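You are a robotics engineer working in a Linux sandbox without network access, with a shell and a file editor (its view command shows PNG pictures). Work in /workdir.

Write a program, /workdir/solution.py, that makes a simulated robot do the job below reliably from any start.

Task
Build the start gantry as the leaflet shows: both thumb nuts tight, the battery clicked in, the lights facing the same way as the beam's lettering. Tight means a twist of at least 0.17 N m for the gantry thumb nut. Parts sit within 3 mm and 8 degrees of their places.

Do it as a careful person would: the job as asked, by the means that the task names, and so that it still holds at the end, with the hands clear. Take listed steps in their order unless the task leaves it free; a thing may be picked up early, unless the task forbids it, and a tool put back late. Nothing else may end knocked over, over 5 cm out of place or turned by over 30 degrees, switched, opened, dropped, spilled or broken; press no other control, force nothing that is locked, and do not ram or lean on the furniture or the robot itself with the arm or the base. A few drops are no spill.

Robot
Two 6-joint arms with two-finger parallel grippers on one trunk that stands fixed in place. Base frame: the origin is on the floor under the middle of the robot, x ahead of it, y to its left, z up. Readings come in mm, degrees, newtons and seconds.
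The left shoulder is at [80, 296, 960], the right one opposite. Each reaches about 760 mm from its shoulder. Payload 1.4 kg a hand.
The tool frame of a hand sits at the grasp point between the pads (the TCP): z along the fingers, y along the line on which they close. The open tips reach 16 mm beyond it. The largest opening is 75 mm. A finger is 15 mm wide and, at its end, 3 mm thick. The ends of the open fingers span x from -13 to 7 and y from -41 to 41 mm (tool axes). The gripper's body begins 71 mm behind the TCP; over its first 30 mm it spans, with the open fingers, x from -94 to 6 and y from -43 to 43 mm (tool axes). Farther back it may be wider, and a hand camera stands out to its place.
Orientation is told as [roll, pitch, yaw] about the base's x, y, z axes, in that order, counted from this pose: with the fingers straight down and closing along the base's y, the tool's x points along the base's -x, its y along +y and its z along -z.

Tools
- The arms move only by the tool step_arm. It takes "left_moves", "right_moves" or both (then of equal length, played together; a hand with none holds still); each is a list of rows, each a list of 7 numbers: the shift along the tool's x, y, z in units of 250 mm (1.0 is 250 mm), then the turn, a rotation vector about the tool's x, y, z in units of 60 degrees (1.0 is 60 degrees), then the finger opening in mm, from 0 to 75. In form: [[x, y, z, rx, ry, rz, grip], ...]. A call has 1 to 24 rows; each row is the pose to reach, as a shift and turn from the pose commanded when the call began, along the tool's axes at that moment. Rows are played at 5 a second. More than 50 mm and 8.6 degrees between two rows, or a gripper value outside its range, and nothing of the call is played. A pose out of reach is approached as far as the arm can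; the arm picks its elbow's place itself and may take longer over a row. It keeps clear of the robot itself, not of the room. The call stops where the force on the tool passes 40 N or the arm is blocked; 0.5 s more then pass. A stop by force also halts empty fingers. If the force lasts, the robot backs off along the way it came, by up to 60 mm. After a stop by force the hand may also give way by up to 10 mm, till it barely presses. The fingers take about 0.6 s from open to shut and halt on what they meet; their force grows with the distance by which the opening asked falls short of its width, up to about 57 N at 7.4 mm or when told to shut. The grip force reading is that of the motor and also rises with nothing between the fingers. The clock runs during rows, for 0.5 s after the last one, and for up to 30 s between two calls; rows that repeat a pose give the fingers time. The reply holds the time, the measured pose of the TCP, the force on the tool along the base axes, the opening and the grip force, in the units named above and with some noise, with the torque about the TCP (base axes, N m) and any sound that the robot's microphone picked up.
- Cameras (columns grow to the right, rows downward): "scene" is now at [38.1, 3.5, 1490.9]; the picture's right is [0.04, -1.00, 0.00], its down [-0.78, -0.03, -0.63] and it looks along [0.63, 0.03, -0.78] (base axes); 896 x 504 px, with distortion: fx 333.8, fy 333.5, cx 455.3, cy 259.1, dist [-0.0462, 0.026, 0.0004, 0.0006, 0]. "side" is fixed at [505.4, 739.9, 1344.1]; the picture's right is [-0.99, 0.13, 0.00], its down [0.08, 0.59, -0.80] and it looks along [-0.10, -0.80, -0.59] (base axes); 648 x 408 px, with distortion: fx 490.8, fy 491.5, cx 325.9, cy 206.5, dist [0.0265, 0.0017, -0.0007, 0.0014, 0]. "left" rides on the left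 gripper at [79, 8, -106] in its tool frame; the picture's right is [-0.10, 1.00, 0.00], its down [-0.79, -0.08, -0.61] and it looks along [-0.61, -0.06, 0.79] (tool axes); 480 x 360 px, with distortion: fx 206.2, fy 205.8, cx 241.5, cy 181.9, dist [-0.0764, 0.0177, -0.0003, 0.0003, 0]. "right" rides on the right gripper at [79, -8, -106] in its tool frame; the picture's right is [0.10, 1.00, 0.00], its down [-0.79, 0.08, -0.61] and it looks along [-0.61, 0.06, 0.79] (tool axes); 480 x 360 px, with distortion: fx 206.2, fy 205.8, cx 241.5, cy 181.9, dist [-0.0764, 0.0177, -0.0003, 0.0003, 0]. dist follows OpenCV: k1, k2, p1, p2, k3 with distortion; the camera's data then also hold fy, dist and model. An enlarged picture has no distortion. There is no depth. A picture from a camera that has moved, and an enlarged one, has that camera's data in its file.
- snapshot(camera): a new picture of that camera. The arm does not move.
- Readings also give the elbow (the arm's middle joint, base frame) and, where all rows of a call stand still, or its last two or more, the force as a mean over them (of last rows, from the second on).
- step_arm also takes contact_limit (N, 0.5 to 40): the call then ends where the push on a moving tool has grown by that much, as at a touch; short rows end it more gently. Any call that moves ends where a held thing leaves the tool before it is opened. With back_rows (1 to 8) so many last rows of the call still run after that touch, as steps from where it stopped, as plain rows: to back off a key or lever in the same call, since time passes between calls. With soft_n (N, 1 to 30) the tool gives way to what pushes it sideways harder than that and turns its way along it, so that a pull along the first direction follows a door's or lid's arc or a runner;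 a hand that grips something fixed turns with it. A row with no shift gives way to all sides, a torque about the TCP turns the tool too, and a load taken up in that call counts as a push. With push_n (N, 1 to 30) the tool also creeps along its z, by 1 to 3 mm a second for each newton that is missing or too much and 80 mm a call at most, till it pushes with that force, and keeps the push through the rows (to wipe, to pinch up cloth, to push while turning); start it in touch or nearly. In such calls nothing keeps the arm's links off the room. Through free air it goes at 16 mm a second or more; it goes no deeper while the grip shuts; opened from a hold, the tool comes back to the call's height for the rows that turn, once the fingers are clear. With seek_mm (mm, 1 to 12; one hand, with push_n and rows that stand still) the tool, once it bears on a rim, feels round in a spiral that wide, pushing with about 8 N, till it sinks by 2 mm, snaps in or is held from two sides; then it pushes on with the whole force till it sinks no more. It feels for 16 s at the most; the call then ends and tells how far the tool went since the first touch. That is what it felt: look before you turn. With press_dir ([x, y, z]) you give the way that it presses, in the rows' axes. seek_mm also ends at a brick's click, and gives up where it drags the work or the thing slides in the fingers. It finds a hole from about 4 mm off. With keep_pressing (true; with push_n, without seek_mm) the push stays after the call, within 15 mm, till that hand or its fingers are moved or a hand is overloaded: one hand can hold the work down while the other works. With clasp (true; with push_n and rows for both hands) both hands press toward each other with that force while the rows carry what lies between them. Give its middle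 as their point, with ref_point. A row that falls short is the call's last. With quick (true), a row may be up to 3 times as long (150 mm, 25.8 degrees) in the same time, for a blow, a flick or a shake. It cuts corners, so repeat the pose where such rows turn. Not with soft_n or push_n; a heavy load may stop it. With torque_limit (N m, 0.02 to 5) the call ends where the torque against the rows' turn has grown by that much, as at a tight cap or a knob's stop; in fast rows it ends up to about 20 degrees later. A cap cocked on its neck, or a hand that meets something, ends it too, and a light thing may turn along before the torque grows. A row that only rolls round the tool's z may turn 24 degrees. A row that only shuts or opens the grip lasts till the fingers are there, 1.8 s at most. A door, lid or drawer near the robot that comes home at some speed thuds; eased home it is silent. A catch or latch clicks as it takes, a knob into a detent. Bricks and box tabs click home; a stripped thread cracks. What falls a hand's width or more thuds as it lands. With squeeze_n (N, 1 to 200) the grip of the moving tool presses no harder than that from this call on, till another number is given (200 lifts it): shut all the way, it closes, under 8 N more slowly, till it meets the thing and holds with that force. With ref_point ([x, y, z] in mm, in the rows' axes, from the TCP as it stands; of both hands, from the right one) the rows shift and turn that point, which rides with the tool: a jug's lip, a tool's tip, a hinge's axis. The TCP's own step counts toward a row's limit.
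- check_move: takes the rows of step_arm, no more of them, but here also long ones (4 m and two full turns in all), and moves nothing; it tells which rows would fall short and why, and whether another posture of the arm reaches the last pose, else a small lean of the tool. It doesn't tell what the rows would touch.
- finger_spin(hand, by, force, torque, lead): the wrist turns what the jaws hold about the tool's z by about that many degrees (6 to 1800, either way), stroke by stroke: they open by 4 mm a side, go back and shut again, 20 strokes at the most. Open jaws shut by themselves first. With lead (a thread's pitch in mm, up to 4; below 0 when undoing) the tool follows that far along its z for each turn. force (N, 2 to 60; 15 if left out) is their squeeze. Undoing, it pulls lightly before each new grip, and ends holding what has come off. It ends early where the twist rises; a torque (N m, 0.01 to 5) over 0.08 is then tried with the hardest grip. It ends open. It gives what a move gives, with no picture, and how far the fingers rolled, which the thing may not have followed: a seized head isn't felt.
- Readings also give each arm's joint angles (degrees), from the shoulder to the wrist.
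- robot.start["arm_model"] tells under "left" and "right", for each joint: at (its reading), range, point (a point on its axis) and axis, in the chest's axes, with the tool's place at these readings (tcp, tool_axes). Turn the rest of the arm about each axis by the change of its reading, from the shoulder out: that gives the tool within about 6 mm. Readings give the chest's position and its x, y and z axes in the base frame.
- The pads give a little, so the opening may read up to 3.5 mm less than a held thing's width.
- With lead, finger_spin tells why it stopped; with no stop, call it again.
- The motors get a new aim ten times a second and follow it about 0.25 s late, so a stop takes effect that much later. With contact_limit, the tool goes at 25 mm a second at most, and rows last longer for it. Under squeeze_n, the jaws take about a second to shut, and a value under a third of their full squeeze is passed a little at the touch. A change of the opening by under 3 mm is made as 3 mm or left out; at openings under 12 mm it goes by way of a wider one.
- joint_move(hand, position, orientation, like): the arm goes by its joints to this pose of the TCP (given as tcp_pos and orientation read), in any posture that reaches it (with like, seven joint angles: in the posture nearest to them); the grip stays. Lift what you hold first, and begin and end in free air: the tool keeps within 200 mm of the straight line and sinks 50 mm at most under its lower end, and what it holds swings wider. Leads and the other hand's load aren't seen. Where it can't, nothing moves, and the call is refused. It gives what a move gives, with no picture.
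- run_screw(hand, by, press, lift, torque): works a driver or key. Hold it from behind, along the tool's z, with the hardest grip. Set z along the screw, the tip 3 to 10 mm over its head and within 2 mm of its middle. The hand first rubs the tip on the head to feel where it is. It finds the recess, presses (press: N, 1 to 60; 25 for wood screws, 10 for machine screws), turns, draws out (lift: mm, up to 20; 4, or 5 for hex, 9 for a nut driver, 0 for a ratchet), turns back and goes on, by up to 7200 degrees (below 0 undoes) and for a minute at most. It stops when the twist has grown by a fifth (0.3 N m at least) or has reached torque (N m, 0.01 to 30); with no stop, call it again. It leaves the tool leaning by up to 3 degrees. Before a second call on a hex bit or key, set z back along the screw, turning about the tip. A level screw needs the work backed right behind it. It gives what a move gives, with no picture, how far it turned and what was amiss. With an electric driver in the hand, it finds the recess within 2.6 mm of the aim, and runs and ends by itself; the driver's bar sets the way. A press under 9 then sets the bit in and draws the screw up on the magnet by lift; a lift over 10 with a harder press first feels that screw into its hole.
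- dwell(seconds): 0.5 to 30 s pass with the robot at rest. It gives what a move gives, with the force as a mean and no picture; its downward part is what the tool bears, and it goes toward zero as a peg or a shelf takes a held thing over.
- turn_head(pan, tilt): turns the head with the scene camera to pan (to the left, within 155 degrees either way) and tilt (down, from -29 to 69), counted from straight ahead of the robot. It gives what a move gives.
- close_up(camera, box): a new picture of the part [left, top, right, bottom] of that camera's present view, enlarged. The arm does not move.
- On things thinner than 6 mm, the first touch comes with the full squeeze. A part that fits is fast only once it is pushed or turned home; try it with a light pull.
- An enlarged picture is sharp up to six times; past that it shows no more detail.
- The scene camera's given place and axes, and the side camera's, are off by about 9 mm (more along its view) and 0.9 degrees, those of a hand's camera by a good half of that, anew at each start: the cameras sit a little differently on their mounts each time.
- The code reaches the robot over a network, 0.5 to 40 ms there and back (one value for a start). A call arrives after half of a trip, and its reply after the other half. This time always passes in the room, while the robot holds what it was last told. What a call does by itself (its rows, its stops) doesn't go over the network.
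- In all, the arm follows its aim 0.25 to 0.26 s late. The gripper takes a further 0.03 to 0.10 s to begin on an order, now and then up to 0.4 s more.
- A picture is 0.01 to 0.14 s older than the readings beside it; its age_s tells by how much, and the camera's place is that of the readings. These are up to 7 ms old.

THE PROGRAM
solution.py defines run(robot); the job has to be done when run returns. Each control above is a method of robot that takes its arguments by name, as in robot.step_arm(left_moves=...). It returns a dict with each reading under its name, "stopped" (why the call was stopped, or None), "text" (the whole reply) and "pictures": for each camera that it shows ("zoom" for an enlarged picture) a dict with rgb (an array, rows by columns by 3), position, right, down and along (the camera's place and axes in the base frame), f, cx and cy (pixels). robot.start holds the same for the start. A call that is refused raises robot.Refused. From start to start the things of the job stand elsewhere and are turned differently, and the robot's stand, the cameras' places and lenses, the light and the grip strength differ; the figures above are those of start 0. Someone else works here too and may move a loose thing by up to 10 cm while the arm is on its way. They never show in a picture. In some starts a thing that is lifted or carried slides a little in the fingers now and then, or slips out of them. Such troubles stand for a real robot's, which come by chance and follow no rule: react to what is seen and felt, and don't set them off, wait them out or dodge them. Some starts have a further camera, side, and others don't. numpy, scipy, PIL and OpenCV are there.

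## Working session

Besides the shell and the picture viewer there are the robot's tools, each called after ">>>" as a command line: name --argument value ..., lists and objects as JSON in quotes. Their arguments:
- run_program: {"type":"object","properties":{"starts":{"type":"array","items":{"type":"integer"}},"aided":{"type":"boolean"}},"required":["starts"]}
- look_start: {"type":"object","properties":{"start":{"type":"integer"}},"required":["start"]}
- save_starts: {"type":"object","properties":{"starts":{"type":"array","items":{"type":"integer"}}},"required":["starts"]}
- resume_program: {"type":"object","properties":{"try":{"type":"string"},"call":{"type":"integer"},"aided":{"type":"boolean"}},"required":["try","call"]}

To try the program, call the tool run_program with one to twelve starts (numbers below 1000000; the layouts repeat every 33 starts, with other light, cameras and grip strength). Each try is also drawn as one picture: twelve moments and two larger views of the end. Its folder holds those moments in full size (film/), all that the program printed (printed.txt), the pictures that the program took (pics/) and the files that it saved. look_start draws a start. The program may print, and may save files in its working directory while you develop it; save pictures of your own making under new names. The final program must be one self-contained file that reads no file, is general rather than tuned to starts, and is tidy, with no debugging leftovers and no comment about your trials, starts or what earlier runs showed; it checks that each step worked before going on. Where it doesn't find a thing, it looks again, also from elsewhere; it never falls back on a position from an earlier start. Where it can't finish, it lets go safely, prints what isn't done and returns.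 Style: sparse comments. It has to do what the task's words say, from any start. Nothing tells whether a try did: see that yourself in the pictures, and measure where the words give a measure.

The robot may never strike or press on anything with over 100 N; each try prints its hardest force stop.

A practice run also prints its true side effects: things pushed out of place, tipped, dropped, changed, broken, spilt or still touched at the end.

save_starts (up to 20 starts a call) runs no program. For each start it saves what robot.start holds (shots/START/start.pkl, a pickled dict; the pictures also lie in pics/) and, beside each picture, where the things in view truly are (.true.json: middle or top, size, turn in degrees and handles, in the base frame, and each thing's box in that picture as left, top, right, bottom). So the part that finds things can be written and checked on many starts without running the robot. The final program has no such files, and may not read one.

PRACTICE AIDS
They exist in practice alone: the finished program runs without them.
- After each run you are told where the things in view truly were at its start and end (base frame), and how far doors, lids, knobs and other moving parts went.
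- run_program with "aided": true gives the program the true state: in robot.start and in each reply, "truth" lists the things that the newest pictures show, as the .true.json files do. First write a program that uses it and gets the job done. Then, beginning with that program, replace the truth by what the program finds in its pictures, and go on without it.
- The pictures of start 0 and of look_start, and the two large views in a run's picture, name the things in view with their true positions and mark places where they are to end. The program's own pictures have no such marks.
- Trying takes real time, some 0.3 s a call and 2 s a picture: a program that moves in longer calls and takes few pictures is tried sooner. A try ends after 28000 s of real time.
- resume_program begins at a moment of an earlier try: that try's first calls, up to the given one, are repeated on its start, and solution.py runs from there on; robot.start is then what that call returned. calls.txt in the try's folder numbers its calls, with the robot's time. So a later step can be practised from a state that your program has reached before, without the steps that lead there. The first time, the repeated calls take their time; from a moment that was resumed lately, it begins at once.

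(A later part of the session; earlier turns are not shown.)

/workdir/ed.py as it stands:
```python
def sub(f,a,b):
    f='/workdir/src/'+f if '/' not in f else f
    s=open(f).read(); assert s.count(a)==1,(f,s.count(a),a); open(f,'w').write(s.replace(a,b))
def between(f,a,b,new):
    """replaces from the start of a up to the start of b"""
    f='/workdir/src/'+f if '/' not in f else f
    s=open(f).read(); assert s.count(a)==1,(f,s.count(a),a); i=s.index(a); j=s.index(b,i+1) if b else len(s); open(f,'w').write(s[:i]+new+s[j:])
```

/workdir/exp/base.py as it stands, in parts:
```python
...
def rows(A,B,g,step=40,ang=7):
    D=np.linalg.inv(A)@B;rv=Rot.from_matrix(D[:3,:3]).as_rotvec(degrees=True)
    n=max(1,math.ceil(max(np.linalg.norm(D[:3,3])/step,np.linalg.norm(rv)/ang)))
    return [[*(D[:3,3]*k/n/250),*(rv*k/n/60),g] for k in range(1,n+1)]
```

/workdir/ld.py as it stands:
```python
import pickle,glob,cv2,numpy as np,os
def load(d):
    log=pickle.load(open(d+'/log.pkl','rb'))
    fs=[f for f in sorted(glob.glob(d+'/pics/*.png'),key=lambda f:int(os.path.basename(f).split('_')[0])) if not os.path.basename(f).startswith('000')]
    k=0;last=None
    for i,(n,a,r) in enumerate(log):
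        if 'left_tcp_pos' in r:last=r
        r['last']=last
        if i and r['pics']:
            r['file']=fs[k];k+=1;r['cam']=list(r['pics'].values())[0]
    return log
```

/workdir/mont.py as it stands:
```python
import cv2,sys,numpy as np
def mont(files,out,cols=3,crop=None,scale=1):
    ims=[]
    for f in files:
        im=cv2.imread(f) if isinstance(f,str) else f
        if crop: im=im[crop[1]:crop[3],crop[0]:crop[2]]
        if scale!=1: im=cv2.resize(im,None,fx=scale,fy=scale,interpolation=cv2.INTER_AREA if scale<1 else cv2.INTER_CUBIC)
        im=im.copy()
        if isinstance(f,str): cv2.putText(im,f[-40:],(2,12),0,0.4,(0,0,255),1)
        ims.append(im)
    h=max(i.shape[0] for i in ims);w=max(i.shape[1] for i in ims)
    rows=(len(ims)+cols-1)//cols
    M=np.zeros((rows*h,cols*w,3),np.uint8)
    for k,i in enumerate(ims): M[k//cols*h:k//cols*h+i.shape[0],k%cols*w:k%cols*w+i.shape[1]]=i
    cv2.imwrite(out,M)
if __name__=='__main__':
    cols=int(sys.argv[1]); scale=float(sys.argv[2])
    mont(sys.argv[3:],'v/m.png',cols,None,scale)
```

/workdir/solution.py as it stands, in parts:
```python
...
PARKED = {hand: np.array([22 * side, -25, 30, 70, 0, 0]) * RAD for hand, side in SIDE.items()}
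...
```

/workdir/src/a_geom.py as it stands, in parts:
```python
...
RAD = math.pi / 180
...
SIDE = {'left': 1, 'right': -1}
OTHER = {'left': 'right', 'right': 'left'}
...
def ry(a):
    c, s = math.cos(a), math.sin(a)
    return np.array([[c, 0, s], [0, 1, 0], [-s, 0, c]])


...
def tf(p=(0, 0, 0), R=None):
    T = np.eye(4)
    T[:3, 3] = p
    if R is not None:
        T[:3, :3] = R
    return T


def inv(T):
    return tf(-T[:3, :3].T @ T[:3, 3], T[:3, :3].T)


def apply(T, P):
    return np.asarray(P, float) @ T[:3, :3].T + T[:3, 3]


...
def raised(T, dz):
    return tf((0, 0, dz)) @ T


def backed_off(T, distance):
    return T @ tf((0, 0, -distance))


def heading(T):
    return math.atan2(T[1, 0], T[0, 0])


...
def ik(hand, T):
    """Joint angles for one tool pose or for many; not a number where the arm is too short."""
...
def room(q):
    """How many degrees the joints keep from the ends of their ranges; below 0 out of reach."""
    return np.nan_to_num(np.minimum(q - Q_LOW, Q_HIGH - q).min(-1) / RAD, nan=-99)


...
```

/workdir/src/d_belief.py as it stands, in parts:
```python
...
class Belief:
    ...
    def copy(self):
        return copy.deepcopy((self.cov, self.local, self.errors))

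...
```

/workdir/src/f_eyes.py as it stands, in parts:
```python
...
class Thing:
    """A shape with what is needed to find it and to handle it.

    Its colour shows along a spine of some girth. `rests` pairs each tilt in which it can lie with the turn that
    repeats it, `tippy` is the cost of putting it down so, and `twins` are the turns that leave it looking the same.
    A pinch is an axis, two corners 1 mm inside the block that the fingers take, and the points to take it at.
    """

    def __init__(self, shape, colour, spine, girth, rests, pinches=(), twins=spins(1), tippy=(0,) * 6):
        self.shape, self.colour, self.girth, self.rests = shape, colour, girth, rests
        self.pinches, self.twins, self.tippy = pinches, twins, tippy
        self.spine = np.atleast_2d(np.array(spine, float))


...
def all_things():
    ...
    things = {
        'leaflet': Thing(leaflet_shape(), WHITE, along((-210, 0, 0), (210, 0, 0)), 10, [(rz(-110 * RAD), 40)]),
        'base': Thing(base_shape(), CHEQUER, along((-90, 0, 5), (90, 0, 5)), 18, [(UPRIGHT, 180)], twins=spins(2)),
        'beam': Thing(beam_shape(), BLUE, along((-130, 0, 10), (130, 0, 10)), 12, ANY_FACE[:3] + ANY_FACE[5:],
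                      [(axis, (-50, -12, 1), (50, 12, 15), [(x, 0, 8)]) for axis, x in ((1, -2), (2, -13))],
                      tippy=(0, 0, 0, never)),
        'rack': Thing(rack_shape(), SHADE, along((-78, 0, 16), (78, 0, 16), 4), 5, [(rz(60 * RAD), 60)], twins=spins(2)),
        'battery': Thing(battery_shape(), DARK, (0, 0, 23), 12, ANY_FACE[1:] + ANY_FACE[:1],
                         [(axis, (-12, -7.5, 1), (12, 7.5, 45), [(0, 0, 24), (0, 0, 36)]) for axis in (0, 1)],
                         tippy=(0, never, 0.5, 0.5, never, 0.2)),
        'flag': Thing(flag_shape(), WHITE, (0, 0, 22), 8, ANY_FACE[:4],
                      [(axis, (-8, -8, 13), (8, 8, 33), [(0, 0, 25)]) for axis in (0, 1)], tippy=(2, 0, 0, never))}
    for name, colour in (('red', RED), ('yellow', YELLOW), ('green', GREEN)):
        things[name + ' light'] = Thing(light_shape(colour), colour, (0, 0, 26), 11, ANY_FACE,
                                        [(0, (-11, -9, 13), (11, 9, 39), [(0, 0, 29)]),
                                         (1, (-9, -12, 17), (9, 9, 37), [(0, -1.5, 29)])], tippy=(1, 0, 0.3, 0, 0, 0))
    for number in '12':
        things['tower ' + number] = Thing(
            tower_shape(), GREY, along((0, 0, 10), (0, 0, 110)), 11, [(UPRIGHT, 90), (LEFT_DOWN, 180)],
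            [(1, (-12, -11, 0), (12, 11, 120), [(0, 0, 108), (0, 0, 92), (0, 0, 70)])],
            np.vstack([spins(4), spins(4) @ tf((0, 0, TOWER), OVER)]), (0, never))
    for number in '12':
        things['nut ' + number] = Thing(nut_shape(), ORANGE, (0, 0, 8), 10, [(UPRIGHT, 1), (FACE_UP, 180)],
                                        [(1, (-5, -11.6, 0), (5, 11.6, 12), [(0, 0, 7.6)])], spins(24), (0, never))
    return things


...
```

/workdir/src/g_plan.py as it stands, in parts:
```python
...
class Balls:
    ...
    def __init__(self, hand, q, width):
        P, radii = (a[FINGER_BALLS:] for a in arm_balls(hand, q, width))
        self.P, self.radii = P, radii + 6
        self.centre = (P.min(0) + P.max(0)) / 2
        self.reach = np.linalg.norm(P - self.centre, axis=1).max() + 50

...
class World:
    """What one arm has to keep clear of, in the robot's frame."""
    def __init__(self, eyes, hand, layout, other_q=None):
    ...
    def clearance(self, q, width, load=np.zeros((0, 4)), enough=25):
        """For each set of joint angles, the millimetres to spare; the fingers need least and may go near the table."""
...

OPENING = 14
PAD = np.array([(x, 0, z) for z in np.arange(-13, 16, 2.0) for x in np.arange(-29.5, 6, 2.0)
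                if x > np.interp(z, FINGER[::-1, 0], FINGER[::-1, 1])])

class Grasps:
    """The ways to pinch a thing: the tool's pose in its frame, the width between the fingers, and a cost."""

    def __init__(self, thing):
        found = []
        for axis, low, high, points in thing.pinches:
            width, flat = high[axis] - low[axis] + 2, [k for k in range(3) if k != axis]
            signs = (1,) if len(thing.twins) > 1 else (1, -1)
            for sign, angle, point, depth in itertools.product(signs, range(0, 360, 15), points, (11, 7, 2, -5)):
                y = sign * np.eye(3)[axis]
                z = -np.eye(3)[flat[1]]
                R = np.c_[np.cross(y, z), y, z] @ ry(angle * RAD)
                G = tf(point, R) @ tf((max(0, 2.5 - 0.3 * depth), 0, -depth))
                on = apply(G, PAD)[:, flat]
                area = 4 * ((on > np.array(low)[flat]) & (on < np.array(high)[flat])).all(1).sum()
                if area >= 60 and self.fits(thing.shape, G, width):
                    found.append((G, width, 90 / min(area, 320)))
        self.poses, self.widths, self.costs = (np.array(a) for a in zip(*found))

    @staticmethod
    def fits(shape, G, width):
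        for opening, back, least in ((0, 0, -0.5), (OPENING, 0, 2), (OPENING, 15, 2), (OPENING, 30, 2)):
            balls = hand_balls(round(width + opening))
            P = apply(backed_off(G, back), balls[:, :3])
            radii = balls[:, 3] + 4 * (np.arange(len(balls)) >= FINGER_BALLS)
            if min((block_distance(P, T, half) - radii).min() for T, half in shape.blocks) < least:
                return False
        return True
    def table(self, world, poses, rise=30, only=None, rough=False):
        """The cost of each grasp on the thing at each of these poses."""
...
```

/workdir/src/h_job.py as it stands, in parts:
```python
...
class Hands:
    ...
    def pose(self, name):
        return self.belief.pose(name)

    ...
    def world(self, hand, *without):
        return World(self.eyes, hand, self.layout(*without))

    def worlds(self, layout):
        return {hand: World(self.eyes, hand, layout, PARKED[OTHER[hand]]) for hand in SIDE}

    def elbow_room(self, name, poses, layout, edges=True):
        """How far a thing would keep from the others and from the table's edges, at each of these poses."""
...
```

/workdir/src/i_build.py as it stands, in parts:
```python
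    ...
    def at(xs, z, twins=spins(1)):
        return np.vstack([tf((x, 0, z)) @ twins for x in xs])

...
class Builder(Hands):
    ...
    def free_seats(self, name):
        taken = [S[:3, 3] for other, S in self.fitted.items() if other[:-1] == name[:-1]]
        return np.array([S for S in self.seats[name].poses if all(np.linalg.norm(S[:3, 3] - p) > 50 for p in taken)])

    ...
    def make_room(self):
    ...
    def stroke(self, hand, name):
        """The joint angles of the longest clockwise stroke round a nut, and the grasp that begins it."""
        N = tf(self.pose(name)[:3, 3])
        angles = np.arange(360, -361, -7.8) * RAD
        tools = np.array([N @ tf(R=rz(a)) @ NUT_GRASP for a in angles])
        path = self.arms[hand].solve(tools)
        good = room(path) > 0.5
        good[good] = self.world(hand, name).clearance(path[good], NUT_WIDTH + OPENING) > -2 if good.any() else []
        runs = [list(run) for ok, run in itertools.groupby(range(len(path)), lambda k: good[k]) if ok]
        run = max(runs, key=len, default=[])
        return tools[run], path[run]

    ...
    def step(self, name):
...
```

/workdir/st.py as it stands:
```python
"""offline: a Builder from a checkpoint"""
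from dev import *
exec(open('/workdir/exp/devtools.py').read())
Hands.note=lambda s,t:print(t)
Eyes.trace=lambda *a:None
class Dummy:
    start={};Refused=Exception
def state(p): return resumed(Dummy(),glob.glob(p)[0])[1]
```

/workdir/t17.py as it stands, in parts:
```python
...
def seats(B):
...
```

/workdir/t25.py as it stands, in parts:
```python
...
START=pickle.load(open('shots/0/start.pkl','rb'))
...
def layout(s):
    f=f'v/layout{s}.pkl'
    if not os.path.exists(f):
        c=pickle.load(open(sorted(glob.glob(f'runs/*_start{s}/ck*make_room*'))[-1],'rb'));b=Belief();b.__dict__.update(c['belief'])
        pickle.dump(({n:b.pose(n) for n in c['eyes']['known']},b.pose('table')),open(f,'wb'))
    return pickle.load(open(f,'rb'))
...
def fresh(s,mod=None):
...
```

```bash
cd /workdir && cat > all25.sh <<'E'
#!/bin/bash
# all25.sh [suffix]: offline run of all layouts
export OMP_NUM_THREADS=1 OPENBLAS_NUM_THREADS=1
timeout 570 python3 t25.py $(for s in $(seq 0 2 32); do echo $s$1; done) > v/a.txt 2>&1 &
timeout 570 python3 t25.py $(for s in $(seq 1 2 32); do echo $s$1; done) > v/b.txt 2>&1; wait
cat v/a.txt v/b.txt | sort -n | sed -E 's/no way was found to bring the/noway/g; s/ to its place//g; s/TROUBLE/T/g' > v/c.txt
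grep ' ok .*\[\]' v/c.txt | awk '{printf "%s(%s,%ss) ",$1,$4,$6}'; echo; grep -v ' ok .*\[\]' v/c.txt | cut -c1-260
E
chmod +x all25.sh; ./all25.sh
```

```text
2(13,4s) 6(16,8s) 7(13,8s) 9(15,9s) 11(17,10s) 19(12,5s) 20(10,4s) 22(14,10s) 26(14,7s) 29(12,5s) 30(12,6s) 31(16,13s) 32(13,20s) 
0 FAIL noway nut 2 picks 5 cpu 6 ['leaving battery None', 'T noway nut 2']
1 FAIL noway nut 2 picks 7 cpu 22 ['leaving flag 12', 'T noway nut 2']
3 FAIL noway nut 2 picks 7 cpu 5 ['leaving nut 2 None', 'T noway nut 2']
4 FAIL noway nut 1 picks 6 cpu 8 ['leaving nut 1 None', 'T noway nut 1']
5 FAIL noway nut 2 picks 6 cpu 21 ['T noway nut 2']
8 FAIL noway battery picks 6 cpu 4 ['leaving battery None', 'T noway battery']
10 FAIL noway nut 1 picks 3 cpu 6 ['leaving nut 1 None', 'T noway nut 1']
12 FAIL noway yellow light picks 11 cpu 9 ['leaving yellow None', 'T noway yellow']
13 FAIL noway nut 2 picks 6 cpu 5 ['leaving nut 2 None', 'T noway nut 2']
14 FAIL noway nut 2 picks 6 cpu 6 ['T noway nut 2']
15 FAIL noway nut 2 picks 7 cpu 6 ['leaving flag None', 'T noway nut 2']
16 FAIL noway nut 1 picks 4 cpu 5 ['leaving nut 1 None', 'T noway nut 1']
17 FAIL noway nut 1 picks 3 cpu 5 ['leaving nut 1 None', 'T noway nut 1']
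18 FAIL noway nut 1 picks 4 cpu 4 ['leaving nut 1 None', 'T noway nut 1']
21 FAIL noway tower 1 picks 0 cpu 5 ['leaving tower 1 None', 'leaving battery None', 'T noway tower 1']
23 FAIL noway nut 2 picks 6 cpu 7 ['leaving nut 2 None', 'T noway nut 2']
24 FAIL noway tower 1 picks 3 cpu 7 ['leaving beam None', 'leaving nut 1 None', 'leaving tower 1 None', 'T noway tower 1']
25 FAIL noway nut 2 picks 4 cpu 5 ['leaving nut 2 None', 'T noway nut 2']
27 ok picks 14 cpu 9 ['T the nut 2 is not free to be taken so']
28 ok picks 12 cpu 6 ['T the nut 1 is not free to be taken so', 'T the nut 2 is not free to be taken so']
```

```bash
cd /workdir && cat > t27.py <<'E'
"""why no plan: t27.py START.."""
from t25 import *
def tilts(T,g,c): return sorted(set(round(math.acos(np.clip(-(T@g.poses[k])[2,2],-1,1))/RAD/15)*15*(1 if (T@g.poses[k])[2,0]>=0 else -1) for k in np.nonzero(np.isfinite(c))[0]))
for a in sys.argv[1:]:
    s,*m=map(int,a.split(':'));j=fresh(s,*m);B0=j.pose('base')[:2,3]
    try:
        j.make_room()
        for name in j.seats: j.step(name)
        print(a,'ok');continue
    except Trouble as e: err=str(e)
    g=j.grasps[name];W=j.worlds(j.layout(name));E=j.worlds([]);T=j.pose(name);goals=j.pose(j.seats[name].parent)@j.free_seats(name);tw=j.things[name].twins
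    near=sorted((round(j.elbow_room(name,T[None],[o],False)[0]),o[0]) for o in j.layout(name))[:3]
    print(a,name,T[:2,3].round(),T[2,:3].round(),'base',B0.round(),j.pose('base')[:2,3].round(),near,err if 'no way was' not in err else '')
    for h in SIDE: print('    ',h,'pick',tilts(T,g,g.table(W[h],T@tw).min(0)),'free',tilts(T,g,g.table(E[h],T@tw).min(0)),'goal',tilts(goals[0],g,g.table(W[h],goals,j.seats[name].entry+20).min(0)))
E
python3 - <<'E'
from dev import *
t=all_things()['nut 1'];g=Grasps(t)
for G,c in zip(g.poses,g.costs):
    if G[2,2]<.1: print(round(math.acos(-G[2,2])/RAD)*(1 if G[2,0]>=0 else -1),G[:3,3].round(1),round(c,2),end='; ')
E
echo; timeout 500 python3 t27.py 0 1 3 4 5 8 10 12 13 14 16 17 18 21 23 24 25
```

```text
0 [ 0.   0.  18.6] 0.9; 0 [-0.4  0.  14.6] 0.75; 0 [-1.9  0.   9.6] 0.75; 0 [-4.   0.   2.6] 0.75; 15 [ 2.8  0.  18.2] 0.94; 15 [ 1.4  0.  14.5] 0.73; 15 [-1.3  0.  10. ] 0.78; 15 [-5.2  0.   3.8] 0.73; 30 [ 5.5  0.  17.1] 0.94; 30 [ 3.2  0.  13.9] 0.75; 30 [-0.6  0.  10.3] 0.78; 30 [-6.   0.   5.3] 0.78; 45 [ 7.8  0.  15.4] 0.98; 45 [ 4.7  0.  12.8] 0.8; 45 [ 0.1  0.  10.4] 0.73; 45 [-6.4  0.   6.9] 0.8; 60 [ 9.5  0.  13.1] 0.83; 60 [ 5.9  0.  11.4] 0.75; 60 [ 0.8  0.  10.2] 0.75; 60 [-6.3  0.   8.6] 0.75; 75 [10.6  0.  10.4] 0.8; 75 [6.7 0.  9.8] 0.75; 75 [ 1.4  0.  10. ] 0.73; 75 [-5.9  0.  10.2] 0.75; 90 [11.   0.   7.6] 0.8; 90 [7. 0. 8.] 0.75; 90 [2.  0.  9.5] 1.07; 90 [-5.   0.  11.6] 0.75; -90 [-11.    0.    7.6] 0.9; -90 [-7.   0.   7.2] 0.9; -90 [-2.   0.   5.7] 0.87; -90 [5.  0.  3.6] 0.75; -75 [-10.6   0.   10.4] 0.98; -75 [-6.9  0.   9. ] 0.9; -75 [-2.4  0.   6.3] 0.75; -75 [3.8 0.  2.4] 0.8; -60 [-9.5  0.  13.1] 0.94; -60 [-6.3  0.  10.8] 0.83; -60 [-2.7  0.   7. ] 0.75; -60 [2.3 0.  1.6] 0.73; -45 [-7.8  0.  15.4] 0.94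; -45 [-5.2  0.  12.3] 0.87; -45 [-2.8  0.   7.7] 0.8; -45 [0.7 0.  1.2] 0.7; -30 [-5.5  0.  17.1] 0.98; -30 [-3.8  0.  13.5] 0.78; -30 [-2.6  0.   8.4] 0.73; -30 [-1.   0.   1.3] 0.75; -15 [-2.8  0.  18.2] 0.94; -15 [-2.2  0.  14.3] 0.75; -15 [-2.4  0.   9. ] 0.75; -15 [-2.6  0.   1.7] 0.73; 
0 nut 2 [458. 193.] [0. 0. 1.] base [612.   8.] [380.  40.] [(28, 'base'), (53, 'tower 1'), (113, 'red light')] 
     left pick [0] free [0] goal [-75, -60, -45, -30, -15, 15, 30]
     right pick [] free [] goal [-75, -60, -45, -30, -15, 0, 15, 30, 45, 60]
1 nut 2 [520. 380.] [0. 0. 1.] base [573.  72.] [380.  40.] [(86, 'battery'), (158, 'leaflet'), (202, 'base')] 
     left pick [0] free [0] goal [-75, -60, -45, -30, -15, 15, 30]
     right pick [] free [] goal [-75, -60, -45, -30, -15, 0, 15, 30, 45, 60, 75]
3 nut 2 [747. 361.] [-0. -0.  1.] base [624.  34.] [400.  10.] [(113, 'leaflet'), (183, 'yellow light'), (293, 'battery')] 
     left pick [] free [] goal [-75, -60, -45, -30, 30, 45]
     right pick [] free [] goal [-75, -60, -45, -30, -15, 0, 15, 30, 45, 60, 75]
4 nut 1 [625. 266.] [0. 0. 1.] base [499.  63.] [390.  30.] [(36, 'leaflet'), (151, 'battery'), (203, 'base')] 
     left pick [] free [] goal [-75, -60, -45, -30, -15, 0, 15, 30, 45, 60, 75]
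     right pick [] free [] goal [-90, -75, -60, -45, -30, -15, 0, 15, 30, 45, 60, 75]
5 nut 2 [449. 463.] [0. 0. 1.] base [537.  24.] [360.  40.] [(71, 'battery'), (238, 'leaflet'), (265, 'base')] 
     left pick [0] free [0] goal [-75, -60, -45, -30, -15, 15, 30]
     right pick [] free [] goal [-75, -60, -45, -30, -15, 0, 15, 30, 45, 60, 75]
8 battery [ 560. -122.] [ 0. -1.  0.] base [460. -30.] [410.  -0.] [(50, 'rack'), (64, 'leaflet'), (65, 'base')] 
     left pick [] free [] goal [-75, -60, -45, -30, -15, 30, 45, 60]
     right pick [] free [-30, -15] goal [-75, -60, -45, -30]
10 nut 1 [594. 115.] [ 0. -0.  1.] base [465.   8.] [440.  -0.] [(28, 'leaflet'), (104, 'base'), (127, 'tower 1')] 
     left pick [] free [] goal [-90, -75, -60, -45, -30, -15, 0, 15, 30, 45, 60, 75]
     right pick [] free [] goal [-90, -75, -60, -45, -30, -15, 0, 15, 30, 45, 60, 75]
12 yellow light [ 445. -449.] [ 0.  0. -1.] base [482.  34.] [400.  10.] [(51, 'rack'), (159, 'flag'), (277, 'leaflet')] 
     left pick [] free [] goal [-45, -30, -15]
     right pick [-45, -30, -15, 0, 15, 30] free [-45, -30, -15, 0, 15, 30] goal [-45, -30, -15]
13 nut 2 [588. 446.] [-0.  0.  1.] base [465.  54.] [400.  60.] [(147, 'leaflet'), (174, 'flag'), (199, 'battery')] 
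     left pick [] free [] goal [-75, -60, -45, -30, -15, 15, 30]
     right pick [] free [] goal [-75, -60, -45, -30, -15, 0, 15, 30, 45, 60, 75]
14 nut 2 [400. 320.] [0. 0. 1.] base [563.   2.] [410.  30.] [(67, 'battery'), (123, 'base'), (138, 'tower 1')] 
     left pick [0] free [0] goal [-75, -60, -45, -30, 15, 30]
     right pick [] free [] goal [-75, -60, -45, -30, -15, 0, 15, 30, 45, 60, 75]
16 nut 1 [583.  79.] [0. 0. 1.] base [494.  16.] [350.  70.] [(39, 'leaflet'), (181, 'base'), (205, 'nut 2')] 
     left pick [] free [] goal [-75, -60, -45, -30, -15, 0, 15, 30, 45, 60, 75]
     right pick [] free [] goal [-75, -60, -45, -30, -15, 0, 15, 30, 45, 60, 75]
17 nut 1 [546.  43.] [0. 0. 1.] base [460.   7.] [430.  20.] [(42, 'leaflet'), (64, 'base'), (114, 'tower 1')] 
     left pick [] free [] goal [-90, -75, -60, -45, -30, -15, 0, 15, 30, 45, 60, 75]
     right pick [] free [] goal [-90, -75, -60, -45, -30, -15, 0, 15, 30, 45, 60]
18 nut 1 [644. 298.] [0. 0. 1.] base [424.  -3.] [424.  -3.] [(57, 'leaflet'), (232, 'base'), (258, 'tower 1')] 
     left pick [] free [] goal [-90, -75, -60, -45, -30, -15, 0, 15, 30, 45, 60, 75]
     right pick [] free [] goal [-75, -60, -45, -30, -15, 0, 15, 30, 45, 60]
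21 tower 1 [669. 260.] [0. 0. 1.] base [612.  -7.] [340.  10.] [(14, 'leaflet'), (102, 'tower 2'), (160, 'battery')] 
     left pick [] free [-75, -60, -45, 120, 135] goal [-75, -60, -45, -30, -15, 15, 30, 45, 60, 75]
     right pick [] free [] goal [-75, -60, -45, -30, -15, 30, 45, 60, 75]
23 nut 2 [603. 403.] [0. 0. 1.] base [557.  39.] [380.  40.] [(144, 'battery'), (158, 'leaflet'), (269, 'base')] 
     left pick [] free [] goal [-75, -60, -45, -30, -15, 0, 15, 30, 45, 60, 75]
     right pick [] free [] goal [-90, -75, -60, -45, -30, 45]
24 tower 1 [657. 209.] [ 0. -0.  1.] base [544. -35.] [380. -10.] [(27, 'beam'), (54, 'leaflet'), (76, 'nut 1')] 
     left pick [] free [-75, -60, -45, -30, 120, 135] goal [-75, -60, -45, -30, -15, 30, 45, 60, 75]
     right pick [] free [] goal [-75, -60, -45, -30, -15, 15, 30, 45, 60]
25 nut 2 [634. 316.] [0. 0. 1.] base [432.  70.] [380.  50.] [(108, 'leaflet'), (233, 'base'), (259, 'tower 1')] 
     left pick [] free [] goal [-75, -60, -45, -30, -15, 15, 30, 45]
     right pick [] free [] goal [-75, -60, -45, -30, -15, 0, 15, 30, 45, 60, 75]
```

```bash
cd /workdir && python3 - <<'E'
from ed import *
f='g_plan.py'
between(f,"    def __init__(self, thing):\n        found = []","    @staticmethod",'''    def __init__(self, thing):
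        found = []
        for axis, low, high, points in thing.pinches:
            width, flat = high[axis] - low[axis] + 2, [k for k in range(3) if k != axis]
            low, high = np.array(low)[flat], np.array(high)[flat]

            def area(G):
                on = apply(G, PAD)[:, flat]
                return 4 * np.clip(np.minimum(on - low, high - on).min(1) / 2 + 0.5, 0, 1).sum()

            for sign, angle in itertools.product((1,) if len(thing.twins) > 1 else (1, -1), range(0, 360, 15)):
                y, z = sign * np.eye(3)[axis], -np.eye(3)[flat[1]]
                R = np.c_[np.cross(y, z), y, z] @ ry(angle * RAD)
                poses = [backed_off(tf(point, R), depth) @ tf((max(0, 2.5 - 0.3 * depth), 0, 0))
                         for point in points for depth in (11, 7, 2, -5)]
                if not points and R[2, 2] < 0.1:
                    floor = 2.3 - (TIPS @ R.T)[:, 2].min()
                    poses = [max((tf((x, 0, floor), R) for x in range(-14, 15)), key=area)]
                found += [(G, width, 90 / min(area(G), 320)) for G in poses
                          if area(G) >= 45 + 15 * bool(points) and self.fits(thing.shape, G, width)]
        self.poses, self.widths, self.costs = (np.array(a) for a in zip(*found))

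''')
sub(f,"OPENING = 14\n","OPENING = 14\nTIPS = np.array([(6.5, 0, 16), (-4.65, 0, 16), (-16.9, 0, 2.4)])\n")
f='f_eyes.py'
sub(f,"[(1, (-5, -11.6, 0), (5, 11.6, 12), [(0, 0, 7.6)])]","[(1, (-4, -11.6, 0), (4, 11.6, 12), [])]")
sub(f,"and the points to take it at.\n","and the points to take it at;\n    without points it is taken as low as the table allows.\n")
sub(f,"[(axis, (-12, -7.5, 1), (12, 7.5, 45), [(0, 0, 24), (0, 0, 36)]) for axis in (0, 1)],","[(axis, (-12, -7.5, 1), (12, 7.5, 45), [(0, 0, 24), (0, 0, 36)][:2 - axis // 2])\n                          for axis in range(3)],")
sub(f,"[(0, (-11, -9, 13), (11, 9, 39), [(0, 0, 29)]),","[(0, (-11, -9, 13), (11, 9, 39), [(0, 0, 29), (0, 0, 20)]),")
E
python3 - <<'E'
from dev import *
T=all_things()
print({n:len(Grasps(t).poses) for n,t in T.items() if t.pinches and n[-1]!='2'})
g=Grasps(T['nut 1'])
for G,c in zip(g.poses,g.costs):
    print(round(math.acos(-G[2,2])/RAD)*(1 if G[2,0]>=0 else -1),G[:3,3].round(1),round(c,2),end='; ')
E
./all25.sh
```

```text
{'beam': 130, 'battery': 768, 'flag': 298, 'red light': 576, 'yellow light': 576, 'green light': 576, 'tower 1': 219, 'nut 1': 13}
0 [-2.   0.  18.3] 1.15; 15 [ 1.  0. 19.] 1.23; 30 [ 3.   0.  18.5] 1.25; 45 [ 4.   0.  16.9] 1.15; 60 [-14.    0.   18.1] 0.96; 75 [-12.    0.   19.2] 0.92; 90 [-9.   0.  19.2] 0.91; -90 [7.  0.  8.8] 1.27; -75 [-11.    0.   12.7] 1.43; -60 [-9.   0.  15.9] 1.55; -45 [-7.   0.  18.2] 1.62; -30 [-5.   0.  19.4] 1.48; -15 [-2.   0.  19.4] 1.31; 2(13,4s) 4(14,10s) 11(16,11s) 14(14,9s) 20(10,4s) 22(14,10s) 23(15,9s) 
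0 FAIL no stroke picks 6 cpu 6 ['leaving battery None', 'T no stroke']
1 ok picks 16 cpu 26 ['leaving flag 12']
3 FAIL noway nut 2 picks 7 cpu 5 ['leaving nut 2 None', 'T noway nut 2']
5 FAIL no stroke picks 7 cpu 24 ['T no stroke']
6 FAIL no stroke picks 8 cpu 6 ['T no stroke']
7 ok picks 12 cpu 9 ['T the nut 2 is not free to be taken so']
8 FAIL noway battery picks 6 cpu 4 ['leaving battery None', 'T noway battery']
9 FAIL no stroke picks 6 cpu 6 ['T no stroke']
10 FAIL no stroke picks 5 cpu 7 ['T no stroke']
12 FAIL noway yellow light picks 10 cpu 10 ['leaving yellow None', 'T noway yellow']
13 FAIL no stroke picks 7 cpu 5 ['T no stroke']
15 FAIL no stroke picks 8 cpu 6 ['leaving flag None', 'T no stroke']
16 FAIL the nut 1 is not free to be taken so picks 5 cpu 4 ['T the nut 1 is not free to be taken so']
17 ok picks 11 cpu 7 ['T the nut 2 is not free to be taken so']
18 FAIL no stroke picks 5 cpu 5 ['T no stroke']
19 ok picks 12 cpu 6 ['T the nut 1 is not free to be taken so']
21 FAIL noway tower 1 picks 0 cpu 6 ['leaving tower 1 None', 'leaving battery None', 'T noway tower 1']
24 FAIL noway tower 1 picks 2 cpu 7 ['leaving beam None', 'leaving nut 1 None', 'leaving tower 1 None', 'T noway tower 1']
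25 FAIL no stroke picks 5 cpu 5 ['T no stroke']
26 FAIL no stroke picks 5 cpu 4 ['T no stroke']
27 FAIL no stroke picks 6 cpu 7 ['T no stroke']
28 FAIL no stroke picks 5 cpu 3 ['T the nut 1 is not free to be taken so', 'T no stroke']
29 ok picks 11 cpu 4 ['T the nut 2 is not free to be taken so']
30 FAIL no stroke picks 6 cpu 5 ['T no stroke']
31 FAIL no stroke picks 5 cpu 8 ['T no stroke']
32 ok picks 13 cpu 22 ['T the nut 2 is not free to be taken so']
```

```bash
cd /workdir && python3 - <<'E'
from ed import *
f='g_plan.py'
sub(f,"range(-14, 15)), key=area)]","range(-14, 15)), key=lambda G: area(G) - G[:3, 2] @ G[:3, 3])]")
f='i_build.py'
sub(f,"good[good] = self.world(hand, name).clearance(","good[good] = self.worlds(self.layout(name))[hand].clearance(")
E
python3 - <<'E'
from dev import *
T=all_things()
g=Grasps(T['nut 1'])
for G,c in zip(g.poses,g.costs):
    print(round(math.acos(-G[2,2])/RAD)*(1 if G[2,0]>=0 else -1),G[:3,3].round(1),round(c,2),end='; ')
E
./all25.sh
```

```text
0 [-2.   0.  18.3] 1.15; 15 [ 2.  0. 19.] 1.23; 30 [ 4.   0.  18.5] 1.25; 45 [ 4.   0.  16.9] 1.15; 60 [-13.    0.   18.1] 0.97; 75 [-7.   0.  19.2] 0.94; 90 [-3.   0.  19.2] 0.92; -90 [-11.    0.    8.8] 1.27; -75 [-11.    0.   12.7] 1.43; -60 [-9.   0.  15.9] 1.55; -45 [-8.   0.  18.2] 1.64; -30 [-5.   0.  19.4] 1.48; -15 [-2.   0.  19.4] 1.31; 2(13,4s) 4(14,9s) 5(12,22s) 6(15,7s) 7(12,9s) 9(14,8s) 10(12,8s) 11(16,9s) 13(14,8s) 14(14,8s) 16(12,5s) 17(11,7s) 18(14,7s) 19(12,5s) 20(10,4s) 22(14,9s) 23(15,9s) 25(12,7s) 26(13,6s) 27(13,10s) 28(11,6s) 29(11,5s) 30(12,6s) 31(14,13s) 32(13,22s) 
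0 FAIL noway battery picks 6 cpu 6 ['leaving battery None', 'T noway battery']
1 ok picks 16 cpu 23 ['leaving flag 12']
3 FAIL noway nut 2 picks 7 cpu 5 ['leaving nut 2 None', 'T noway nut 2']
8 FAIL noway battery picks 6 cpu 3 ['leaving battery None', 'T noway battery']
12 FAIL noway yellow light picks 10 cpu 9 ['leaving yellow None', 'T noway yellow']
15 FAIL noway flag picks 14 cpu 8 ['leaving flag None', 'T noway flag']
21 FAIL noway tower 1 picks 0 cpu 6 ['leaving tower 1 None', 'leaving battery None', 'T noway tower 1']
24 FAIL noway tower 1 picks 2 cpu 7 ['leaving beam None', 'leaving nut 1 None', 'leaving tower 1 None', 'T noway tower 1']
```

```bash
cd /workdir && python3 - <<'E'
from ed import *
sub('f_eyes.py',"[(0, 0, 24), (0, 0, 36)][:2","[(0, 0, 23), (0, 0, 36)][:2")
E
timeout 500 python3 t27.py 0 3 8 12 15 21 24; python3 - <<'E'
from t25 import *
for s in (0,3,8,15,21,24):
    th,t=layout(s);print(s,'table',t[:2,3].round(),{n:(*T[:2,3].round().astype(int).tolist(),round(heading(T)/RAD)) for n,T in th.items() if T[0,3]>530})
E
```

```text
0 battery [713. 216.] [ 0. -1.  0.] base [612.   8.] [380.  40.] [(24, 'leaflet'), (289, 'red light'), (293, 'base')] 
     left pick [] free [] goal [-75, -60, -45, -30, -15]
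     right pick [] free [] goal [-75, -60, -45, -30, -15]
3 nut 2 [747. 361.] [-0. -0.  1.] base [624.  34.] [400.  10.] [(113, 'leaflet'), (183, 'yellow light'), (293, 'battery')] 
     left pick [] free [] goal [-90, -75, -60, -45, -30, 30, 45, 60]
     right pick [] free [] goal [-75, -60, -45, -30, -15, 0, 15, 30, 45, 60, 75]
8 ok
12 yellow light [ 445. -449.] [ 0.  0. -1.] base [482.  34.] [400.  10.] [(51, 'rack'), (159, 'flag'), (277, 'leaflet')] 
     left pick [] free [] goal [-45, -30, -15]
     right pick [-45, -30, -15, 0, 15, 30] free [-45, -30, -15, 0, 15, 30, 45] goal [-45, -30, -15]
15 flag [ 599. -328.] [0. 0. 1.] base [503. -50.] [400. -10.] [(54, 'leaflet'), (84, 'rack'), (222, 'base')] 
     left pick [] free [] goal [-75, -15, 45, 60]
     right pick [] free [] goal [-75, -30]
21 tower 1 [669. 260.] [0. 0. 1.] base [612.  -7.] [340.  10.] [(14, 'leaflet'), (102, 'tower 2'), (160, 'battery')] 
     left pick [] free [-75, -60, -45, 120, 135] goal [-75, -60, -45, -30, -15, 15, 30, 45, 60, 75]
     right pick [] free [] goal [-75, -60, -45, -30, -15, 30, 45, 60, 75]
24 tower 1 [657. 209.] [ 0. -0.  1.] base [544. -35.] [380. -10.] [(27, 'beam'), (54, 'leaflet'), (76, 'nut 1')] 
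     left pick [] free [-75, -60, -45, -30, 120, 135] goal [-75, -60, -45, -30, -15, 30, 45, 60]
     right pick [] free [] goal [-75, -60, -45, -30, -15, 15, 30, 45, 60]
0 table [ 793. -589.] {'base': (612, 8, 85), 'tower 1': (563, 257, -83), 'battery': (713, 216, -46), 'leaflet': (625, 21, -89)}
3 table [ 847. -604.] {'leaflet': (695, 32, -90), 'base': (624, 34, 87), 'flag': (584, -185, 86), 'tower 2': (646, 333, 61), 'nut 2': (747, 361, -2)}
8 table [ 793. -589.] {'tower 2': (537, 208, -99), 'green light': (559, 31, -1), 'battery': (560, -122, 99), 'leaflet': (625, 21, -89)}
15 table [ 819. -589.] {'tower 2': (650, 198, -111), 'red light': (595, -147, 161), 'flag': (599, -328, -103), 'leaflet': (650, -80, -90)}
21 table [ 793. -589.] {'base': (612, -7, -81), 'tower 1': (669, 260, -79), 'tower 2': (543, 310, -78), 'yellow light': (603, -322, 104), 'leaflet': (625, 21, -89)}
24 table [ 846. -643.] {'leaflet': (667, -71, -90), 'base': (544, -35, 90), 'beam': (615, 33, -91), 'tower 1': (657, 209, 63), 'nut 1': (761, 186, -4)}
```

```bash
cd /workdir && cat > t28.py <<'E'
"""t28.py START NAME [without..]: what limits the picks"""
from t25 import *
s,name=sys.argv[1:3];s,*m=map(int,s.split(':'));j=fresh(s,*m);g=j.grasps[name];T=j.pose(name);lay=j.layout(name,*sys.argv[3:]);rows=[]
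print(T[:3,3],heading(T)/RAD)
for h in SIDE:
  W=World(j.eyes,h,lay,PARKED[OTHER[h]])
  for S in j.things[name].twins:
    tools=T@S@g.poses
    for k in np.nonzero(tools[:,2,2]<.3)[0]:
        q=ik(h,np.array([tools[k],backed_off(tools[k],40),raised(tools[k],30)]));r=room(q).min()
        if r>-6:
            w=g.widths[k]+OPENING;c=W.clearance(q,w).min()
            rows.append((min(r-2.5,c-.8),h,k,q,w,r,c,tools[k]))
rows.sort(key=lambda r:-r[0])
for _,h,k,q,w,r,c,tool in rows[:7]:
    by=min([(World(j.eyes,h,[],PARKED[OTHER[h]]).clearance(q,w).min()-.01,'table')]+[(World(j.eyes,h,[o],PARKED[OTHER[h]]).clearance(q,w).min(),o[0]) for o in lay])
    print(h,k,'w',g.widths[k],'tilt',round(math.acos(-tool[2,2])/RAD),'z',round(tool[2,3]-740),f'room {r:.1f} clear {c:.1f}',by[1],(q[0]/RAD).round())
E
python3 t28.py 15 flag; python3 t28.py 24 beam base; python3 t28.py 24 'tower 1' base beam; python3 t28.py 0 battery leaflet;  python3 - <<'E'
from dev import *
g=Grasps(all_things()['flag']);d={}
for G in g.poses:
    if G[2,2]<.1: d.setdefault(('x' if abs(G[0,1])>.5 else 'y',round(math.degrees(math.atan2(-G[0,2]-G[1,2],-G[2,2]))),'cam up' if G[2,0]>1e-6 else 'cam down'),[]).append(round((G[:3,3]-(0,0,25))@-G[:3,2]))
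print(sorted((k,v) for k,v in d.items() if k[2]=='cam down' and abs(k[1])<70))
E
```

```text
[ 599.18 -328.21  740.  ] -103.0
right 140 w 18 tilt 75 z 28 room 7.9 clear -56.5 table [  1.  55.  31. -70. -14.   4.]
right 141 w 18 tilt 75 z 26 room 8.4 clear -58.0 table [  1.  55.  30. -70. -14.   4.]
right 142 w 18 tilt 75 z 24 room 8.8 clear -60.7 table [  1.  56.  29. -70. -13.   4.]
right 143 w 18 tilt 75 z 20 room 9.3 clear -64.6 table [  1.  57.  27. -69. -13.   4.]
[614.52  32.55 739.71] -90.96193180165868
right 118 w 16 tilt 90 z 8 room 6.1 clear -152.2 table [ 45. 104. -54. -50. -46. -90.]
left 90 w 16 tilt 90 z 8 room 14.3 clear -152.2 table [-39.  96. -34. -62.  53.  90.]
right 90 w 16 tilt 90 z 8 room 1.7 clear -152.2 table [ 33.  89. -17. -73. -19.  90.]
right 114 w 16 tilt 90 z 8 room 10.2 clear -152.2 table [ 42.  94. -31. -64. -28. -90.]
left 114 w 16 tilt 90 z 8 room -1.2 clear -152.2 table [-33.  87.  -8. -79.  47. -90.]
left 86 w 16 tilt 90 z 8 room 3.4 clear -152.2 table [-37.  90. -17. -73.  36.  90.]
right 86 w 16 tilt 90 z 8 room 6.2 clear -152.2 table [ 38.  91. -21. -70. -39.  90.]
[657.31 209.12 739.99] 62.99526815494042
left 205 w 24 tilt 30 z 79 room 15.0 clear -2.4 tower 2 [ -7.  69. -55.  47.  -9.  18.]
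left 206 w 24 tilt 30 z 76 room 13.3 clear -3.7 tower 2 [ -7.  70. -56.  47.  -9.  17.]
left 207 w 24 tilt 30 z 71 room 13.3 clear -5.2 tower 2 [ -7.  71. -57.  47.  -9.  17.]
left 185 w 24 tilt 45 z 116 room 57.0 clear -8.7 tower 2 [ -6.  50. -19.  16. -15.  16.]
left 162 w 24 tilt 75 z 109 room 36.2 clear -9.7 tower 2 [ -3.  47.  13. -44. -23.   7.]
left 166 w 24 tilt 75 z 93 room 33.4 clear -9.8 tower 2 [ -3.  50.  13. -47. -23.   7.]
left 186 w 24 tilt 45 z 113 room 56.3 clear -9.9 tower 2 [ -6.  51. -20.  16. -15.  16.]
[713.46 216.02 748.5 ] -46.0
left 800 w 46.0 tilt 60 z 14 room 27.7 clear -32.9 table [  3.  82. -52.  11. -41.  30.]
left 801 w 46.0 tilt 60 z 12 room 25.5 clear -35.3 table [  2.  84. -55.  12. -40.  29.]
left 802 w 46.0 tilt 60 z 8 room 22.2 clear -39.1 table [  2.  86. -58.  13. -40.  29.]
left 803 w 46.0 tilt 60 z 3 room 16.1 clear -59.0 table [  2.  89. -64.  15. -40.  29.]
left 300 w 26.0 tilt 75 z 11 room 17.3 clear -73.0 table [-17.  93. -62.  -2.  57. -25.]
left 796 w 46.0 tilt 75 z 11 room 29.2 clear -73.0 table [  5.  81. -34. -24. -48.  18.]
left 296 w 26.0 tilt 75 z 11 room 21.2 clear -73.0 table [-18.  89. -54.  -6.  58. -26.]
[(('y', -60, 'cam down'), [11, 7, 2, -5]), (('y', -45, 'cam down'), [11, 7, 2, -5]), (('y', -30, 'cam down'), [11, 7]), (('y', -15, 'cam down'), [11]), (('y', 0, 'cam down'), [11, 11]), (('y', 15, 'cam down'), [11])]
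```

```bash
cd /workdir && python3 - <<'E'
from st import *
j=state('runs/022_start7/ck0924*')
st=pickle.load(open('shots/7/start.pkl','rb'));p=st['pictures']['left']
M=j.belief.local['left camera'];im=p['rgb'][...,::-1].copy()
im=np.clip((im/255.)**.5*255,0,255).astype(np.uint8);im=cv2.resize(im,None,fx=2,fy=2,interpolation=cv2.INTER_CUBIC)
K=np.array([[p['f'],0,p['cx']],[0,p['f'],p['cy']],[0,0,1]])
for z,c in ((-71,(0,0,255)),(-62,(0,255,0)),(-54,(255,0,0))):
    P=apply(inv(M),[(6.5,y,z) for y in range(-60,61,5)]);uv=cv2.projectPoints(P,np.zeros(3),np.zeros(3),K,np.array(p['dist'],float))[0][:,0]*2+.5
    for u in uv: cv2.circle(im,tuple(u.astype(int).tolist()),2,c,-1)
cv2.imwrite('v/m.png',im[330:])
E
```

```text
(no output)
```

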